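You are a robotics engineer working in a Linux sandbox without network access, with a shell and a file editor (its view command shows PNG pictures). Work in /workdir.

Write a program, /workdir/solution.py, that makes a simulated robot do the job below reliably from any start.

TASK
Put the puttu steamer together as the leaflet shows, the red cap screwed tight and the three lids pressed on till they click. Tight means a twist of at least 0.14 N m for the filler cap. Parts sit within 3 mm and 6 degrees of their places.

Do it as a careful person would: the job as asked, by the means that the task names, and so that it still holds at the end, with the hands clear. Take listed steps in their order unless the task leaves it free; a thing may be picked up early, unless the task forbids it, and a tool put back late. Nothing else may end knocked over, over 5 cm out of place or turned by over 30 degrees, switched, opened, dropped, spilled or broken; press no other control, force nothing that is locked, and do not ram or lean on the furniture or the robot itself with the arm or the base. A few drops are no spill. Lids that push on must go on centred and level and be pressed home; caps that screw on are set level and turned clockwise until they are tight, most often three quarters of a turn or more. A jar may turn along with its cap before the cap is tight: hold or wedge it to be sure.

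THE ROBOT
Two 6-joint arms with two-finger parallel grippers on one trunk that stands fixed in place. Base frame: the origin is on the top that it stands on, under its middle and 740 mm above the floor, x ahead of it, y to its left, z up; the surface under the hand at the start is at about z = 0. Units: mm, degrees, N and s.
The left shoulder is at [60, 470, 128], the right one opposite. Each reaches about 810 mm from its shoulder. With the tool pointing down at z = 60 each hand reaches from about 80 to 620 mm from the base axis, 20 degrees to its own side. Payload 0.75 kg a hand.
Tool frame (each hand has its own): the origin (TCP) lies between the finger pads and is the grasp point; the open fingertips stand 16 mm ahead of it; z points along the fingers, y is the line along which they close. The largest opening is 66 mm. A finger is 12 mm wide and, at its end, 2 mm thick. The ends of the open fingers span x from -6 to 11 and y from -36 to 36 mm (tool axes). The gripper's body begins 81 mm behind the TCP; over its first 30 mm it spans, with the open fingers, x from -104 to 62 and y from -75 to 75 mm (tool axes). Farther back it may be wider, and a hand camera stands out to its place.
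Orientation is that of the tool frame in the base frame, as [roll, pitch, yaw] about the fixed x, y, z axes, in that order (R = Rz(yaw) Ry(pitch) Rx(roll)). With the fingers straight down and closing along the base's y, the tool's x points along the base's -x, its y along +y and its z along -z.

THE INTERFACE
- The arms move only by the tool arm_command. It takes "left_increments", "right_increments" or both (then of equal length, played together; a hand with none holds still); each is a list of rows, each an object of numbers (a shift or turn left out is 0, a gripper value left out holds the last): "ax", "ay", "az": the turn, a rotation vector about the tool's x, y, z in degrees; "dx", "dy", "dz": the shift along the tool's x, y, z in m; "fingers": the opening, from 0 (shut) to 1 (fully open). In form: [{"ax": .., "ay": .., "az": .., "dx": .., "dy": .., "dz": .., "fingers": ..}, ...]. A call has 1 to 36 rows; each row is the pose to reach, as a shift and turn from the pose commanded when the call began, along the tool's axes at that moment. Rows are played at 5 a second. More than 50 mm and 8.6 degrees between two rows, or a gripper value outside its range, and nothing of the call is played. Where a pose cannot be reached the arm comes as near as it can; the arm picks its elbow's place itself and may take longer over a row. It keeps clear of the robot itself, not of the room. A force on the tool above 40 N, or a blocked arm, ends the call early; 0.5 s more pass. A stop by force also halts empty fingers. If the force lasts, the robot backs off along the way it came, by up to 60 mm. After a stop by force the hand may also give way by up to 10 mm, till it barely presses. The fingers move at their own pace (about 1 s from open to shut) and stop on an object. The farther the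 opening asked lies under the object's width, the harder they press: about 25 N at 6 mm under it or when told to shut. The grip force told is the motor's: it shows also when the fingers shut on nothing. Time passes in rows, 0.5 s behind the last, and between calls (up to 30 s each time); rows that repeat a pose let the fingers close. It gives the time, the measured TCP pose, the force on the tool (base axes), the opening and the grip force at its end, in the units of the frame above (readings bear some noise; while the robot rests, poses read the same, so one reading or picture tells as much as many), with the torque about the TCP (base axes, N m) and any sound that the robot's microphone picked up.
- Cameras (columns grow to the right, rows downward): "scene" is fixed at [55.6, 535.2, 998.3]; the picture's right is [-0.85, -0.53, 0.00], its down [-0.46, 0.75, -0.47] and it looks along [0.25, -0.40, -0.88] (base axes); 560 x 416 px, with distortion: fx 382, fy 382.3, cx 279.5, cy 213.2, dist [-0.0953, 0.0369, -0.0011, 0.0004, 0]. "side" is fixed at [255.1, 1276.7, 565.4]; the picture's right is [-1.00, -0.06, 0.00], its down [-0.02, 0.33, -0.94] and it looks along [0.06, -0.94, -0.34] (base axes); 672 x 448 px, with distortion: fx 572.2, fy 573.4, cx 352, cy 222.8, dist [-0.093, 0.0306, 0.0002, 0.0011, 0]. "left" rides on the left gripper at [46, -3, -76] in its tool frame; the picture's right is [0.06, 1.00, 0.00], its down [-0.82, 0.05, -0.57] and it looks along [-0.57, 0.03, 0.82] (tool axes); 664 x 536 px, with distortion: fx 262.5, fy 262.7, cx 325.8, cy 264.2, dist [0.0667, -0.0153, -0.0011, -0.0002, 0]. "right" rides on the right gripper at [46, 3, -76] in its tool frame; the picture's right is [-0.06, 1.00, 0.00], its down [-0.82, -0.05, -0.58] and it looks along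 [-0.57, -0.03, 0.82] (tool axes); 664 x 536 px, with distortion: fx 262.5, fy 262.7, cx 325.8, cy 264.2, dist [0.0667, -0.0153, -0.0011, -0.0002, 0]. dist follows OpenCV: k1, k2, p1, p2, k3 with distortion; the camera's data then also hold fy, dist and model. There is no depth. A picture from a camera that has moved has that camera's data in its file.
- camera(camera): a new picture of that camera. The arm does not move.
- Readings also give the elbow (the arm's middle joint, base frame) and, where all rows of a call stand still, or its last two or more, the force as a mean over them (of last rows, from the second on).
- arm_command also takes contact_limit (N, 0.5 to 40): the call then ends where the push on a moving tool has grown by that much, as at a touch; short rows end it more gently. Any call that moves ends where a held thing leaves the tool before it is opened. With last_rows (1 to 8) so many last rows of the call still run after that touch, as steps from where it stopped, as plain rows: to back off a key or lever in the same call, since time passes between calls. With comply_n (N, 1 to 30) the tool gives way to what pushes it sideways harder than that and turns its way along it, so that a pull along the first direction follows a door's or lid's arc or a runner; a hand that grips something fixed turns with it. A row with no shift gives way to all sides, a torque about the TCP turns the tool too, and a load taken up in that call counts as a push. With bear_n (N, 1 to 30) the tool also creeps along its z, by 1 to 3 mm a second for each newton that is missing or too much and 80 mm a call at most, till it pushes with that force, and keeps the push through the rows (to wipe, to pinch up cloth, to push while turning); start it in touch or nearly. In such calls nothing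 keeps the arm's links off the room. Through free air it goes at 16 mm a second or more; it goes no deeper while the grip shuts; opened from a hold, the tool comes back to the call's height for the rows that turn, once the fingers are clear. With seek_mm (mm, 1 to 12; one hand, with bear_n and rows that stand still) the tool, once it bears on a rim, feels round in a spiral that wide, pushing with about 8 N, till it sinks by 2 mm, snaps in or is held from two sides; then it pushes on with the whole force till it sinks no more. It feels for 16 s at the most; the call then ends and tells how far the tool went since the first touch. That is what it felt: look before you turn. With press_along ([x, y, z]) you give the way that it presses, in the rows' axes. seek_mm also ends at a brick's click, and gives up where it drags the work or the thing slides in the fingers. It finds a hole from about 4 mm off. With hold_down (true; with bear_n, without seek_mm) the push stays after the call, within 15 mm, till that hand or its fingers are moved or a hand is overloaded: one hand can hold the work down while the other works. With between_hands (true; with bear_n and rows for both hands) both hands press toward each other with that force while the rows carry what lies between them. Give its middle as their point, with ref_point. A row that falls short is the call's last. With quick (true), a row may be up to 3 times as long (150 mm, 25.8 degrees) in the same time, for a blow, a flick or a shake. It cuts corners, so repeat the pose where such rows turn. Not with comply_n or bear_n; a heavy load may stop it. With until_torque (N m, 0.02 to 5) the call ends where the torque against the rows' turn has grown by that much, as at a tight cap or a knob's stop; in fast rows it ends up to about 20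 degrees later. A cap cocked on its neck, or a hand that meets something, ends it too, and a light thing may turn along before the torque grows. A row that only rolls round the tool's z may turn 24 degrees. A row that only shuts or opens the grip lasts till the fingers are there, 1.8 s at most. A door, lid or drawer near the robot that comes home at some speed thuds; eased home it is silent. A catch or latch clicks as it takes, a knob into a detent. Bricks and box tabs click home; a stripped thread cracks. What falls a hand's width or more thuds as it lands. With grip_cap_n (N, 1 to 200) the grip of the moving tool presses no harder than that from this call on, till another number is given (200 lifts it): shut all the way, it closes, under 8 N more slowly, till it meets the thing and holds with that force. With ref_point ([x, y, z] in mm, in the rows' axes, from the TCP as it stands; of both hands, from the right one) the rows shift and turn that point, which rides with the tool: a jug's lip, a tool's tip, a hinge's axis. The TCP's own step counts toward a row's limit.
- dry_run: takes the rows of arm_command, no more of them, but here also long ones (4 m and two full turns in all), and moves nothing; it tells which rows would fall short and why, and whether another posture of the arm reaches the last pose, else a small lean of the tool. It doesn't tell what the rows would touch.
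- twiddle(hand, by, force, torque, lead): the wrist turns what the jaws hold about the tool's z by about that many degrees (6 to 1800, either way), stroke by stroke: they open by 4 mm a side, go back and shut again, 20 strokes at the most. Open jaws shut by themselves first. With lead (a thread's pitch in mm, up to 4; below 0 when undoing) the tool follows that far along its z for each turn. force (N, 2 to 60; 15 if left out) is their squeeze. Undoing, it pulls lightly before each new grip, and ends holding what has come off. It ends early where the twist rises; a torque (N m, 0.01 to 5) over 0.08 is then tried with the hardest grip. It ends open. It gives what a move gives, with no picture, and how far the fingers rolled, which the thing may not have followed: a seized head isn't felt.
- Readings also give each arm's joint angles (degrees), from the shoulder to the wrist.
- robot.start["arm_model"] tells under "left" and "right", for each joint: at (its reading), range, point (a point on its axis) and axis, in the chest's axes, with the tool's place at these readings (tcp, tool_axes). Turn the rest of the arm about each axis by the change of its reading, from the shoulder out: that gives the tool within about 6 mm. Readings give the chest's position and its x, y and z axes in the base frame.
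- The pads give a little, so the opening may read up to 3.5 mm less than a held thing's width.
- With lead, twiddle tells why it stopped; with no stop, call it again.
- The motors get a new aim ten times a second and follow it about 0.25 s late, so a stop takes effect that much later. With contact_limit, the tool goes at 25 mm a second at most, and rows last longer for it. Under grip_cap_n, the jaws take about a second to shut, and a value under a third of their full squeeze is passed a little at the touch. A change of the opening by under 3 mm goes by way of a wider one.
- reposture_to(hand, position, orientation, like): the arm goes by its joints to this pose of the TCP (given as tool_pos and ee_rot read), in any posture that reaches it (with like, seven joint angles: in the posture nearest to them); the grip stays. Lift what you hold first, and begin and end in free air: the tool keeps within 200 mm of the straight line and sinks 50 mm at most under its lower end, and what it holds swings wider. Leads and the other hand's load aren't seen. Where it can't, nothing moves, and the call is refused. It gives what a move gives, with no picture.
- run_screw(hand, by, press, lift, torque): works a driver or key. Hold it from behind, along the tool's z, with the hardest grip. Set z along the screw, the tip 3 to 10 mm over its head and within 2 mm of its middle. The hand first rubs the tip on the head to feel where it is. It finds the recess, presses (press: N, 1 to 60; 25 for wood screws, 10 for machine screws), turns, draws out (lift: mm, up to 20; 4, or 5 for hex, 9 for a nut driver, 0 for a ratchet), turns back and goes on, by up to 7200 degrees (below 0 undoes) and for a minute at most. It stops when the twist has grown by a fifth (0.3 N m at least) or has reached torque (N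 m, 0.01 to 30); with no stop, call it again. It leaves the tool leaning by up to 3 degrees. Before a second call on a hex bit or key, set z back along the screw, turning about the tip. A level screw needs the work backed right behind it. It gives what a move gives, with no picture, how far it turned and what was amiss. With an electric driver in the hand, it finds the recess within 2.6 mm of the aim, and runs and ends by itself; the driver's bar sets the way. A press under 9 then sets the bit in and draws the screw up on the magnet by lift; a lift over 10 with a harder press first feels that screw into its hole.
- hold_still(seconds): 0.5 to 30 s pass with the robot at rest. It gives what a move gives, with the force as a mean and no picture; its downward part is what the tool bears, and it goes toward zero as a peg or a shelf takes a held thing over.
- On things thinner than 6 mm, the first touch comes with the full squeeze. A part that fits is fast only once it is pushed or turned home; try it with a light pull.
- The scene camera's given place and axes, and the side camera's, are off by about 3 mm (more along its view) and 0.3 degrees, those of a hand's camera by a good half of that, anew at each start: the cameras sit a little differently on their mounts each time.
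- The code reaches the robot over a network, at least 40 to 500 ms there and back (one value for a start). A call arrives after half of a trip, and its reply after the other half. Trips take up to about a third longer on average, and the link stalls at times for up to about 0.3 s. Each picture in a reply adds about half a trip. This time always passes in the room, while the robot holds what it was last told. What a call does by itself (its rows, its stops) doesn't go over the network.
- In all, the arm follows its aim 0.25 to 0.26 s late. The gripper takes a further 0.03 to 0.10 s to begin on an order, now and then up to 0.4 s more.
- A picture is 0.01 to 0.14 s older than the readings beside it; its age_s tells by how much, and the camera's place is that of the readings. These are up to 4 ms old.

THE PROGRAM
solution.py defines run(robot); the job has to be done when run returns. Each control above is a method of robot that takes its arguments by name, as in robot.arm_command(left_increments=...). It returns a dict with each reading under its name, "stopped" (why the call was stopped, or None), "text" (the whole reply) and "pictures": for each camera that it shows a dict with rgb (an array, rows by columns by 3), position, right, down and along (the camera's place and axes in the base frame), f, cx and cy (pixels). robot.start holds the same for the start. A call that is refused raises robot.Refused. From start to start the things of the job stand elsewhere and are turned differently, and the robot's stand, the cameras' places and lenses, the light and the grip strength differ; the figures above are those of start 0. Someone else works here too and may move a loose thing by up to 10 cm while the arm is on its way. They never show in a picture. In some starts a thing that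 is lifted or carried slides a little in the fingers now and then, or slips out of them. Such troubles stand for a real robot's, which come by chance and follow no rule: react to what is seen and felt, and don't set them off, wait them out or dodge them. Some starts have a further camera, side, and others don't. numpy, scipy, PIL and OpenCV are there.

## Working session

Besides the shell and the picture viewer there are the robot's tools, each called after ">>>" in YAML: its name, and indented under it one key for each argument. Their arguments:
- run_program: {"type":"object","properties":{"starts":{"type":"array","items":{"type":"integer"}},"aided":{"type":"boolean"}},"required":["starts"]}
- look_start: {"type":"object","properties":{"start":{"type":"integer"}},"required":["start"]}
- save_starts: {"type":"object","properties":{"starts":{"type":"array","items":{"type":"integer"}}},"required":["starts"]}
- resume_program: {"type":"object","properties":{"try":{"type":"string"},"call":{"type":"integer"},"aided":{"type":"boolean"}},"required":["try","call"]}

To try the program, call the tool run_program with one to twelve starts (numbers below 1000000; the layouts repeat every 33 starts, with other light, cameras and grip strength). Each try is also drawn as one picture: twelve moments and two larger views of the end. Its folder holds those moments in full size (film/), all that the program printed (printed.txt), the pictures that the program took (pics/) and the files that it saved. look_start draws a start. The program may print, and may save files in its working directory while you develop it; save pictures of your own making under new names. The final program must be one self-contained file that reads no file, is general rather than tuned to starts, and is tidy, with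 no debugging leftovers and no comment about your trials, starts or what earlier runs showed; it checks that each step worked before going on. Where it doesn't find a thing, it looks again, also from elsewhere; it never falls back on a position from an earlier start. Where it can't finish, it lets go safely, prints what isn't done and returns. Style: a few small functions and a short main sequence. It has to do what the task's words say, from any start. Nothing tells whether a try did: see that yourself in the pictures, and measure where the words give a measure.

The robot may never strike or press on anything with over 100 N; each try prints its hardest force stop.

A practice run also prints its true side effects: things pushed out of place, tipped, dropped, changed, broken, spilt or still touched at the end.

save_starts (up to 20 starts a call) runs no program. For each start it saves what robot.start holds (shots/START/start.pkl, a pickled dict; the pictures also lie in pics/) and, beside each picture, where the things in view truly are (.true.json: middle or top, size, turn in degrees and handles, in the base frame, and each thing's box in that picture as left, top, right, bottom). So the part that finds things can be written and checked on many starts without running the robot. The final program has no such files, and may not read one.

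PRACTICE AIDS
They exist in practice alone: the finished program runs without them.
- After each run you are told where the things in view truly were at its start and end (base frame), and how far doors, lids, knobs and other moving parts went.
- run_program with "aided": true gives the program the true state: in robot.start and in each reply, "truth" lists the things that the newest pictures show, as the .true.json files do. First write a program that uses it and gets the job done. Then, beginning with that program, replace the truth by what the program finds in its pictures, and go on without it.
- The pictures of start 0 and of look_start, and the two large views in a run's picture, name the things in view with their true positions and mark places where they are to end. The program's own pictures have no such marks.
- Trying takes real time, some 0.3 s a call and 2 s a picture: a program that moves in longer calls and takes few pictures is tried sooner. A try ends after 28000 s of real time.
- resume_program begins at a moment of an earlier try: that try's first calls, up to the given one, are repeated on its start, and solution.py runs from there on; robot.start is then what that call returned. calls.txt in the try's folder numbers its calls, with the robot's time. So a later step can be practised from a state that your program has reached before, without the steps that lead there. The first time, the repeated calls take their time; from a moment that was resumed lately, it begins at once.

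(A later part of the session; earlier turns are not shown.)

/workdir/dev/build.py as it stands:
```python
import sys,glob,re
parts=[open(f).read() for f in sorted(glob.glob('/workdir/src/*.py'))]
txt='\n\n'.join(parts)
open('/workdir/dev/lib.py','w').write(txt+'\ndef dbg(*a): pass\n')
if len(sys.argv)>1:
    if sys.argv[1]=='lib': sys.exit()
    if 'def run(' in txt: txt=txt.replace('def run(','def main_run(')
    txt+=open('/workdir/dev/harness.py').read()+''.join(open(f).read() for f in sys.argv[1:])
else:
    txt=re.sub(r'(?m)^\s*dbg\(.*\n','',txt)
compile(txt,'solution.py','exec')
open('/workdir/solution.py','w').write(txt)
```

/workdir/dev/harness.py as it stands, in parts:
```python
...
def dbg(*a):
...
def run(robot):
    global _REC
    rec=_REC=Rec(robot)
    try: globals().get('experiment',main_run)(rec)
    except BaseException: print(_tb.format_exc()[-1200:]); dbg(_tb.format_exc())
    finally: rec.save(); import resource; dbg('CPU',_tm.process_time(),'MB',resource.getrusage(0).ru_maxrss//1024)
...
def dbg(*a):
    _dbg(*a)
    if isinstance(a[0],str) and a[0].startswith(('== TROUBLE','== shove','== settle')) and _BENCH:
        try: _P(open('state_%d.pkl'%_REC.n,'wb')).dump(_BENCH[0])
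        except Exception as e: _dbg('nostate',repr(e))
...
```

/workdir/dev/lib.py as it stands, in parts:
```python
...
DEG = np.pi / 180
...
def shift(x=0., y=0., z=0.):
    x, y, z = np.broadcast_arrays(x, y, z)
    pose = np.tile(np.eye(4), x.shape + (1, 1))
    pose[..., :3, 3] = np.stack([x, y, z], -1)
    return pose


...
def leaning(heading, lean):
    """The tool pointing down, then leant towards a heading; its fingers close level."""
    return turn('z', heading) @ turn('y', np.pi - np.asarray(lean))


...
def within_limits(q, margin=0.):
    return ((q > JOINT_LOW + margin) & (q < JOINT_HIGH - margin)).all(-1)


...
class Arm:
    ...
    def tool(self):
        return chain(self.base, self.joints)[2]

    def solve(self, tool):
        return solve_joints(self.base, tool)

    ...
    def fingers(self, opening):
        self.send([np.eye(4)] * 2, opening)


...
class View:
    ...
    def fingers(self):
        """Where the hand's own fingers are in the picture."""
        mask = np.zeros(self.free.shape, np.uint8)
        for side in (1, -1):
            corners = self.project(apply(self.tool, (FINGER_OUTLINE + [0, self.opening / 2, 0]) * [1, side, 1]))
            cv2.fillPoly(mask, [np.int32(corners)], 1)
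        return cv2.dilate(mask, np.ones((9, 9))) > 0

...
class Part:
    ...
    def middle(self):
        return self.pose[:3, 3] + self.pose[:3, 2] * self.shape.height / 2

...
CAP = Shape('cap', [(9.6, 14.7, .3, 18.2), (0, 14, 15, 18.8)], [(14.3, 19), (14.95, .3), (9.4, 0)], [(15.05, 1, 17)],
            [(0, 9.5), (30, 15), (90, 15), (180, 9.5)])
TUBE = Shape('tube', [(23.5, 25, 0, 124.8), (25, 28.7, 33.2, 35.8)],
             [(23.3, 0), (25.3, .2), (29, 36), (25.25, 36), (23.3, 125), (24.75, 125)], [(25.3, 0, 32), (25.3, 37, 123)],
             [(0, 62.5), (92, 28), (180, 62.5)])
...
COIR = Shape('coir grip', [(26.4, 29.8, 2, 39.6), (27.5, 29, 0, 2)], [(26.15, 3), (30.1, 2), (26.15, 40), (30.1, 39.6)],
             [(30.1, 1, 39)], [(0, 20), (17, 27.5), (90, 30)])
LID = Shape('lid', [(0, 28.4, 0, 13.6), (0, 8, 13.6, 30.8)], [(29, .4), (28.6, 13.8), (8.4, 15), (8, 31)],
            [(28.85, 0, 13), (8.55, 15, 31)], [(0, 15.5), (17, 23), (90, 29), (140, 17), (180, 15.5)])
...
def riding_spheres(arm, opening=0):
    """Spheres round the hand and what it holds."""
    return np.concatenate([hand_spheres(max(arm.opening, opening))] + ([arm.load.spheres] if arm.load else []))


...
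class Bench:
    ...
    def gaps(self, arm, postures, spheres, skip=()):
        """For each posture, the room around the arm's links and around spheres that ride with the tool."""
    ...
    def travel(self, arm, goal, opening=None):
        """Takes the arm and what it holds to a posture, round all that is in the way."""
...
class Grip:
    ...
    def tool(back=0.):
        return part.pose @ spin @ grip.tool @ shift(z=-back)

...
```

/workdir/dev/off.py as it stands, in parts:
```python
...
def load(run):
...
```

```bash
cd /workdir && cat > dev/drop2.py <<'E'

# ---- dev only: lets parts fall toppled on purpose, to exercise the recovery
import random as _rnd
_R=_rnd.Random();_plan={};_pick=pick
def pick(bench,arm,part,grip):
    if not _plan:
        _R.seed(int(abs(bench.arms[0].errors[0])*1e9));_plan.update({LID:_R.randrange(2),COIR:_R.randrange(3),_R.choice([CAP,TUBE]):0})
    _pick(bench,arm,part,grip)
    if part.shape in _plan and arm.load and part.tilt<.6:
        _plan[part.shape]-=1
        if _plan[part.shape]==-1:
            c=[]
            for _ in range(1500):
                t=shift(_R.uniform(200,450),np.sign(arm.shoulder[1])*_R.uniform(100,400),_R.uniform(70,150))@leaning(_R.uniform(0,7),_R.choice([-1,1])*_R.uniform(40,100)*DEG)
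                q=arm.solve(t);p=Part(part.shape,t@arm.load.pose)
                if within_limits(q,10*DEG) and p.tilt>85*DEG and bench.gaps(arm,q[None],riding_spheres(arm)).min()>15: c.append((p.middle[2]-p.tilt/DEG*_R.uniform(0,1),q))
            if c:
                bench.travel(arm,min(c,key=lambda x:x[0])[1]);dbg('== DROP',Part(part.shape,arm.tool@arm.load.pose))
                arm.fingers(arm.load.width+7);arm.fingers(0)
E
sed -i "s/    except BaseException: print(_tb.format_exc()\[-1200:\]); dbg(_tb.format_exc())/    except BaseException: print(_tb.format_exc()[-200:]); dbg(_tb.format_exc())/" dev/harness.py
python3 dev/build.py dev/drop2.py && rm -rf bak/src_run018 && cp -r src bak/src_run018
```

```text
(no output)
```

>>> run_program:
  starts: [33,45,50,52,53,54]
  aided: true

```text
start 33: the program ran to its end; ended at 1692 s after 795 calls; force stops 0; side effects: none; picture: runs/018_start33/film.png
truly, at the start (base frame, mm): puttu steamer middle [324.0, -46.0, 50.0], turned 162.0 degrees; puttu tube middle [377.0, 431.0, 63.0], turned 50.0 degrees; stemmed sieve middle [294.0, -336.0, 56.0], turned -153.0 degrees; coir grip middle [232.0, 405.0, 28.0], turned -43.0 degrees; puttu tube middle [438.0, 142.0, 75.0], turned -165.0 degrees; stemmed sieve middle [303.0, -527.0, 44.0], turned -105.0 degrees; coir grip middle [365.0, 255.0, 32.0], turned -70.0 degrees; puttu tube middle [675.0, 263.0, 28.0], turned -92.0 degrees; stemmed sieve middle [406.0, -262.0, 56.0], turned 156.0 degrees; coir grip middle [196.0, 164.0, 27.0], turned 34.0 degrees; filler cap middle [220.0, -373.0, 22.0], turned 179.0 degrees; vented lid middle [307.0, -453.0, 28.0], turned -95.0 degrees; vented lid middle [552.0, -344.0, 16.0], turned -149.0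 degrees; vented lid middle [408.0, -527.0, 22.0], turned 39.0 degrees; tube board middle [372.0, 255.0, 6.0], turned -90.0 degrees; steamer leaflet middle [647.0, -62.0, 133.0], turned -89.0 degrees
truly, at the end (base frame, mm): puttu steamer middle [322.0, -50.0, 50.0], turned 161.0 degrees; puttu tube middle [305.0, -99.0, 145.0], turned 91.0 degrees; stemmed sieve middle [373.0, -40.0, 144.0], turned -57.0 degrees; coir grip middle [288.0, -10.0, 138.0], turned 129.0 degrees; puttu tube middle [288.0, -10.0, 145.0], turned 55.0 degrees; stemmed sieve middle [305.0, -99.0, 144.0], turned -38.0 degrees; coir grip middle [374.0, -40.0, 138.0], turned -129.0 degrees; puttu tube middle [373.0, -40.0, 145.0], turned 141.0 degrees; stemmed sieve middle [288.0, -10.0, 144.0], turned -163.0 degrees; coir grip middle [305.0, -98.0, 138.0], turned 132.0 degrees; filler cap middle [322.0, -50.0, 92.0], turned 173.0 degrees; vented lid middle [373.0, -40.0, 211.0], turned -174.0 degrees; vented lid middle [288.0, -10.0, 211.0], turned -97.0 degrees; vented lid middle [305.0, -99.0, 211.0], turned -108.0 degrees; sieve board middle [367.0, -354.0, 6.0], turned -89.0 degrees; tube board middle [372.0, 255.0, 6.0], turned -90.0 degrees
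Looking again: a part has slipped from the fingers
Looking again: a part has slipped from the fingers
Looking again: a part has slipped from the fingers
Looking again: the lid did not stay where it was put
The steamer is put together.

start 45: the program ran to its end; ended at 1694 s after 836 calls; force stops 0; side effects: none; picture: runs/018_start45/film.png
truly, at the start (base frame, mm): puttu steamer middle [400.0, -76.0, 50.0], turned -86.0 degrees; puttu tube middle [363.0, 119.0, 75.0], turned 174.0 degrees; stemmed sieve middle [176.0, -248.0, 44.0], turned 7.0 degrees; coir grip middle [417.0, 418.0, 20.0], turned -33.0 degrees; puttu tube middle [295.0, 310.0, 75.0], turned -78.0 degrees; stemmed sieve middle [499.0, -411.0, 56.0], turned -69.0 degrees; coir grip middle [217.0, 250.0, 32.0], turned 6.0 degrees; puttu tube middle [668.0, 247.0, 28.0], turned -97.0 degrees; stemmed sieve middle [277.0, -418.0, 56.0], turned 87.0 degrees; coir grip middle [270.0, 129.0, 32.0], turned 60.0 degrees; filler cap middle [183.0, -118.0, 10.0], turned 7.0 degrees; vented lid middle [326.0, -501.0, 28.0], turned -10.0 degrees; vented lid middle [539.0, -495.0, 24.0], turned 152.0 degrees; vented lid middle [226.0, -343.0, 28.0], turned 172.0 degrees; tube board middle [362.0, 230.0, 6.0], turned -87.0 degrees; steamer leaflet middle [642.0, -95.0, 133.0], turned -90.0 degrees
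truly, at the end (base frame, mm): puttu steamer middle [398.0, -78.0, 50.0], turned -86.0 degrees; puttu tube middle [375.0, -125.0, 145.0], turned 157.0 degrees; stemmed sieve middle [449.0, -74.0, 144.0], turned 70.0 degrees; coir grip middle [368.0, -35.0, 138.0], turned -39.0 degrees; puttu tube middle [450.0, -75.0, 145.0], turned 16.0 degrees; stemmed sieve middle [369.0, -36.0, 144.0], turned -26.0 degrees; coir grip middle [450.0, -75.0, 138.0], turned 125.0 degrees; puttu tube middle [369.0, -35.0, 145.0], turned -76.0 degrees; stemmed sieve middle [376.0, -126.0, 144.0], turned 108.0 degrees; coir grip middle [375.0, -126.0, 138.0], turned 33.0 degrees; filler cap middle [398.0, -78.0, 92.0], turned -62.0 degrees; vented lid middle [450.0, -75.0, 211.0], turned -57.0 degrees; vented lid middle [369.0, -35.0, 211.0], turned -111.0 degrees; vented lid middle [375.0, -125.0, 211.0], turned -174.0 degrees; sieve board middle [372.0, -395.0, 6.0], turned -90.0 degrees; tube board middle [362.0, 230.0, 6.0], turned -87.0 degrees
Looking again: a part has slipped from the fingers
Looking again: the tube does not go on
Looking again: a part has slipped from the fingers
Looking again: a part has slipped from the fingers
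The steamer is put together.

start 50: the program ran to its end; ended at 1771 s after 819 calls; force stops 0; side effects: none; picture: runs/018_start50/film.png
truly, at the start (base frame, mm): puttu steamer middle [421.0, 48.0, 50.0], turned -90.0 degrees; puttu tube middle [358.0, 532.0, 63.0], turned -38.0 degrees; stemmed sieve middle [602.0, -329.0, 13.0], turned -139.0 degrees; coir grip middle [415.0, 358.0, 32.0], turned -6.0 degrees; puttu tube middle [452.0, 530.0, 63.0], turned 124.0 degrees; stemmed sieve middle [136.0, -172.0, 13.0], turned 85.0 degrees; coir grip middle [225.0, 328.0, 32.0], turned -94.0 degrees; puttu tube middle [53.0, 112.0, 28.0], turned -32.0 degrees; stemmed sieve middle [612.0, -231.0, 13.0], turned -138.0 degrees; coir grip middle [167.0, 36.0, 20.0], turned 112.0 degrees; filler cap middle [471.0, -387.0, 22.0], turned 169.0 degrees; vented lid middle [260.0, -378.0, 28.0], turned -31.0 degrees; vented lid middle [366.0, -426.0, 16.0], turned 153.0 degrees; vented lid middle [416.0, -248.0, 28.0], turned 106.0 degrees; tube board middle [353.0, 345.0, 6.0], turned -90.0 degrees; sieve board middle [372.0, -245.0, 6.0], turned -90.0 degrees
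truly, at the end (base frame, mm): puttu steamer middle [413.0, 56.0, 50.0], turned -92.0 degrees; puttu tube middle [465.0, 54.0, 145.0], turned -111.0 degrees; stemmed sieve middle [465.0, 53.0, 144.0], turned 166.0 degrees; coir grip middle [367.0, 181.0, 35.0], turned 126.0 degrees; puttu tube middle [385.0, 12.0, 145.0], turned 70.0 degrees; stemmed sieve middle [389.0, 102.0, 144.0], turned 144.0 degrees; coir grip middle [386.0, 12.0, 138.0], turned -42.0 degrees; puttu tube middle [390.0, 102.0, 145.0], turned 8.0 degrees; stemmed sieve middle [385.0, 13.0, 144.0], turned -151.0 degrees; coir grip middle [464.0, 54.0, 138.0], turned 156.0 degrees; filler cap middle [413.0, 56.0, 92.0], turned 35.0 degrees; vented lid middle [260.0, -378.0, 28.0], turned -31.0 degrees; vented lid middle [366.0, -426.0, 16.0], turned 153.0 degrees; vented lid middle [416.0, -248.0, 28.0], turned 106.0 degrees; tube board middle [353.0, 345.0, 6.0], turned -90.0 degrees; sieve board middle [372.0, -245.0, 6.0], turned -90.0 degrees
Looking again: a part has slipped from the fingers
Looking again: a part has slipped from the fingers
Looking again: no coir grip can be brought to its place
Looking again: no coir grip can be brought to its place
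Looking again: no coir grip can be brought to its place
Looking again: no coir grip can be brought to its place
^^^^^^^^^^^^^^^^^^^^^^
  File "solution.py", line 1617, in dbg
    if len(_TR)>=4 and len(set(_TR[-4:]))==1: raise _Stop()
                                              ^^^^^^^^^^^^^
<run_path>._Stop

start 52: the program ran to its end; ended at 1415 s after 677 calls; force stops 0; side effects: none; picture: runs/018_start52/film.png
truly, at the start (base frame, mm): puttu steamer middle [372.0, -45.0, 50.0], turned -90.0 degrees; puttu tube middle [508.0, 253.0, 75.0], turned 39.0 degrees; stemmed sieve middle [192.0, -317.0, 44.0], turned 40.0 degrees; coir grip middle [197.0, 280.0, 27.0], turned -61.0 degrees; puttu tube middle [234.0, 369.0, 75.0], turned -163.0 degrees; stemmed sieve middle [269.0, -417.0, 56.0], turned -176.0 degrees; coir grip middle [351.0, 387.0, 32.0], turned 145.0 degrees; puttu tube middle [358.0, 257.0, 75.0], turned -39.0 degrees; stemmed sieve middle [337.0, -414.0, 56.0], turned -21.0 degrees; coir grip middle [172.0, 79.0, 20.0], turned -138.0 degrees; filler cap middle [515.0, -297.0, 22.0], turned -98.0 degrees; vented lid middle [199.0, -235.0, 23.0], turned -65.0 degrees; vented lid middle [439.0, -337.0, 28.0], turned 167.0 degrees; vented lid middle [221.0, -147.0, 16.0], turned 90.0 degrees; tube board middle [373.0, 264.0, 6.0], turned -90.0 degrees; steamer leaflet middle [642.0, -45.0, 133.0], turned -90.0 degrees
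truly, at the end (base frame, mm): puttu steamer middle [368.0, -50.0, 50.0], turned -92.0 degrees; puttu tube middle [340.0, -94.0, 145.0], turned -4.0 degrees; stemmed sieve middle [340.0, -94.0, 144.0], turned 115.0 degrees; coir grip middle [420.0, -52.0, 138.0], turned 47.0 degrees; puttu tube middle [344.0, -4.0, 145.0], turned 88.0 degrees; coir grip middle [344.0, -3.0, 138.0], turned -158.0 degrees; puttu tube middle [420.0, -52.0, 145.0], turned -82.0 degrees; stemmed sieve middle [343.0, -5.0, 144.0], turned -41.0 degrees; coir grip middle [340.0, -95.0, 138.0], turned -161.0 degrees; filler cap middle [368.0, -50.0, 92.0], turned 94.0 degrees; vented lid middle [420.0, -52.0, 211.0], turned 168.0 degrees; vented lid middle [344.0, -4.0, 211.0], turned -145.0 degrees; vented lid middle [340.0, -94.0, 211.0], turned 79.0 degrees; sieve board middle [372.0, -345.0, 6.0], turned -90.0 degrees; tube board middle [373.0, 264.0, 6.0], turned -90.0 degrees
Looking again: a part has slipped from the fingers
Looking again: a part has slipped from the fingers
Looking again: a part has slipped from the fingers
The steamer is put together.

start 53: the program ran to its end; ended at 1605 s after 764 calls; force stops 0; side effects: none; picture: runs/018_start53/film.png
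truly, at the start (base frame, mm): puttu steamer middle [372.0, 5.0, 50.0], turned -90.0 degrees; puttu tube middle [461.0, 245.0, 75.0], turned -177.0 degrees; stemmed sieve middle [322.0, -328.0, 56.0], turned 3.0 degrees; coir grip middle [447.0, 497.0, 20.0], turned 61.0 degrees; puttu tube middle [325.0, 344.0, 75.0], turned -171.0 degrees; stemmed sieve middle [395.0, -393.0, 56.0], turned -172.0 degrees; coir grip middle [171.0, 140.0, 20.0], turned -54.0 degrees; puttu tube middle [58.0, 282.0, 28.0], turned -98.0 degrees; stemmed sieve middle [445.0, -171.0, 56.0], turned -57.0 degrees; coir grip middle [185.0, 45.0, 20.0], turned -109.0 degrees; filler cap middle [418.0, -326.0, 22.0], turned 31.0 degrees; vented lid middle [486.0, -463.0, 22.0], turned 88.0 degrees; vented lid middle [186.0, -273.0, 16.0], turned -10.0 degrees; vented lid middle [320.0, -204.0, 28.0], turned 21.0 degrees; tube board middle [359.0, 299.0, 6.0], turned -89.0 degrees; sieve board middle [372.0, -295.0, 6.0], turned -90.0 degrees
truly, at the end (base frame, mm): puttu steamer middle [366.0, 9.0, 50.0], turned -92.0 degrees; puttu tube middle [342.0, 56.0, 145.0], turned 152.0 degrees; stemmed sieve middle [337.0, -35.0, 144.0], turned 30.0 degrees; coir grip middle [341.0, 56.0, 138.0], turned 7.0 degrees; puttu tube middle [338.0, -35.0, 145.0], turned 146.0 degrees; stemmed sieve middle [418.0, 8.0, 144.0], turned -25.0 degrees; coir grip middle [418.0, 7.0, 138.0], turned -65.0 degrees; puttu tube middle [418.0, 7.0, 145.0], turned 116.0 degrees; stemmed sieve middle [342.0, 55.0, 144.0], turned -60.0 degrees; coir grip middle [337.0, -34.0, 138.0], turned -40.0 degrees; filler cap middle [366.0, 9.0, 92.0], turned 53.0 degrees; vented lid middle [338.0, -35.0, 211.0], turned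 20.0 degrees; vented lid middle [418.0, 7.0, 211.0], turned 87.0 degrees; vented lid middle [342.0, 56.0, 211.0], turned -82.0 degrees; tube board middle [359.0, 299.0, 6.0], turned -89.0 degrees; sieve board middle [372.0, -295.0, 6.0], turned -90.0 degrees
Looking again: a part has slipped from the fingers
Looking again: a part has slipped from the fingers
Looking again: a part has slipped from the fingers
Looking again: the lid did not stay where it was put
The steamer is put together.

start 54: the program ran to its end; ended at 2131 s after 1014 calls; force stops 0; side effects: none; picture: runs/018_start54/film.png
truly, at the start (base frame, mm): puttu steamer middle [352.0, -35.0, 50.0], turned -89.0 degrees; puttu tube middle [498.0, 396.0, 75.0], turned 154.0 degrees; stemmed sieve middle [352.0, -454.0, 56.0], turned 75.0 degrees; coir grip middle [337.0, 357.0, 32.0], turned -178.0 degrees; puttu tube middle [490.0, 276.0, 75.0], turned -105.0 degrees; stemmed sieve middle [445.0, -298.0, 56.0], turned -115.0 degrees; coir grip middle [226.0, 319.0, 32.0], turned -6.0 degrees; puttu tube middle [408.0, 156.0, 75.0], turned -165.0 degrees; stemmed sieve middle [393.0, -529.0, 44.0], turned 104.0 degrees; coir grip middle [184.0, 149.0, 27.0], turned -56.0 degrees; filler cap middle [181.0, -126.0, 10.0], turned -166.0 degrees; vented lid middle [173.0, -48.0, 16.0], turned 55.0 degrees; vented lid middle [255.0, -414.0, 28.0], turned -98.0 degrees; vented lid middle [188.0, -305.0, 23.0], turned 98.0 degrees; tube board middle [360.0, 279.0, 6.0], turned -92.0 degrees; steamer leaflet middle [647.0, -20.0, 133.0], turned -91.0 degrees
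truly, at the end (base frame, mm): puttu steamer middle [353.0, -35.0, 50.0], turned -89.0 degrees; puttu tube middle [327.0, -81.0, 145.0], turned 95.0 degrees; stemmed sieve middle [327.0, -81.0, 144.0], turned 141.0 degrees; coir grip middle [327.0, -80.0, 138.0], turned 27.0 degrees; puttu tube middle [405.0, -35.0, 145.0], turned -143.0 degrees; stemmed sieve middle [325.0, 10.0, 144.0], turned -77.0 degrees; coir grip middle [325.0, 10.0, 138.0], turned -135.0 degrees; puttu tube middle [326.0, 10.0, 145.0], turned 178.0 degrees; stemmed sieve middle [404.0, -35.0, 144.0], turned 148.0 degrees; coir grip middle [404.0, -34.0, 138.0], turned 124.0 degrees; filler cap middle [353.0, -35.0, 92.0], turned -9.0 degrees; vented lid middle [327.0, -81.0, 211.0], turned -117.0 degrees; vented lid middle [405.0, -35.0, 211.0], turned 57.0 degrees; vented lid middle [326.0, 10.0, 211.0], turned -20.0 degrees; sieve board middle [360.0, -351.0, 6.0], turned -95.0 degrees; tube board middle [360.0, 279.0, 6.0], turned -92.0 degrees
Looking again: a part has slipped from the fingers
Looking again: the cap does not go on
Looking again: a part has slipped from the fingers
Looking again: a part has slipped from the fingers
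Looking again: the lid did not stay where it was put
The steamer is put together.
```

```bash
cd /workdir; ls; ls dev src bak; wc -l src/*.py; ls -d */ | head -30
```

```text
bak
dev
pics
runs
shots
solution.py
src
start0
view
bak:
src_a
src_ctx5_start
src_run015
src_run016
src_run017
src_run018

dev:
a1.py
a2.py
a3.py
an1.py
an2.py
an3.py
an4.py
an5.py
an6.py
build.py
cal1.py
cal2.py
cal3.py
cal4.py
cal5.py
cal6.py
drop.py
drop2.py
dry_pts.pkl
e1.py
e2.py
e3.py
e4.py
e5.py
e6.py
e_survey.py
ed.py
fing.pkl
fric.py
geo.py
harness.py
kin.py
lib.py
mont.py
none.py
off.py
opt_survey.py
prof.py
replay.py
sfm.py
sfm_005_start1.pkl
sfm_005_start19.pkl
sfm_005_start8.pkl
show.py
st.py
sv.py
t1.py
t2.py
t3.py
t4.py
t5.py
t6.py
t7.py
t_all.py
t_ba.py
t_ba2.py
t_cal.py
t_col.py
t_dry.py
t_dry2.py
t_dry3.py
t_dry4.py
t_eval.py
t_find.py
t_fing.py
t_fing2.py
t_fit.py
t_hough.py
t_leaf.py
t_map.py
t_mv.py
t_occ.py
t_plan.py
t_pot.py
t_room.py
t_shove.py
tab.py
tr.py
x0_005_start1.pkl
x0_005_start19.pkl
x0_005_start8.pkl
x1_005_start1.pkl
x1_005_start19.pkl
x1_005_start8.pkl

src:
a_arm.py
b_sight.py
c_parts.py
d_bench.py
e_find.py
f_plan.py
g_skills.py
h_main.py
  251 src/a_arm.py
  179 src/b_sight.py
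  193 src/c_parts.py
  234 src/d_bench.py
  149 src/e_find.py
  140 src/f_plan.py
  310 src/g_skills.py
   78 src/h_main.py
 1534 total
bak/
dev/
pics/
runs/
shots/
src/
start0/
view/
```

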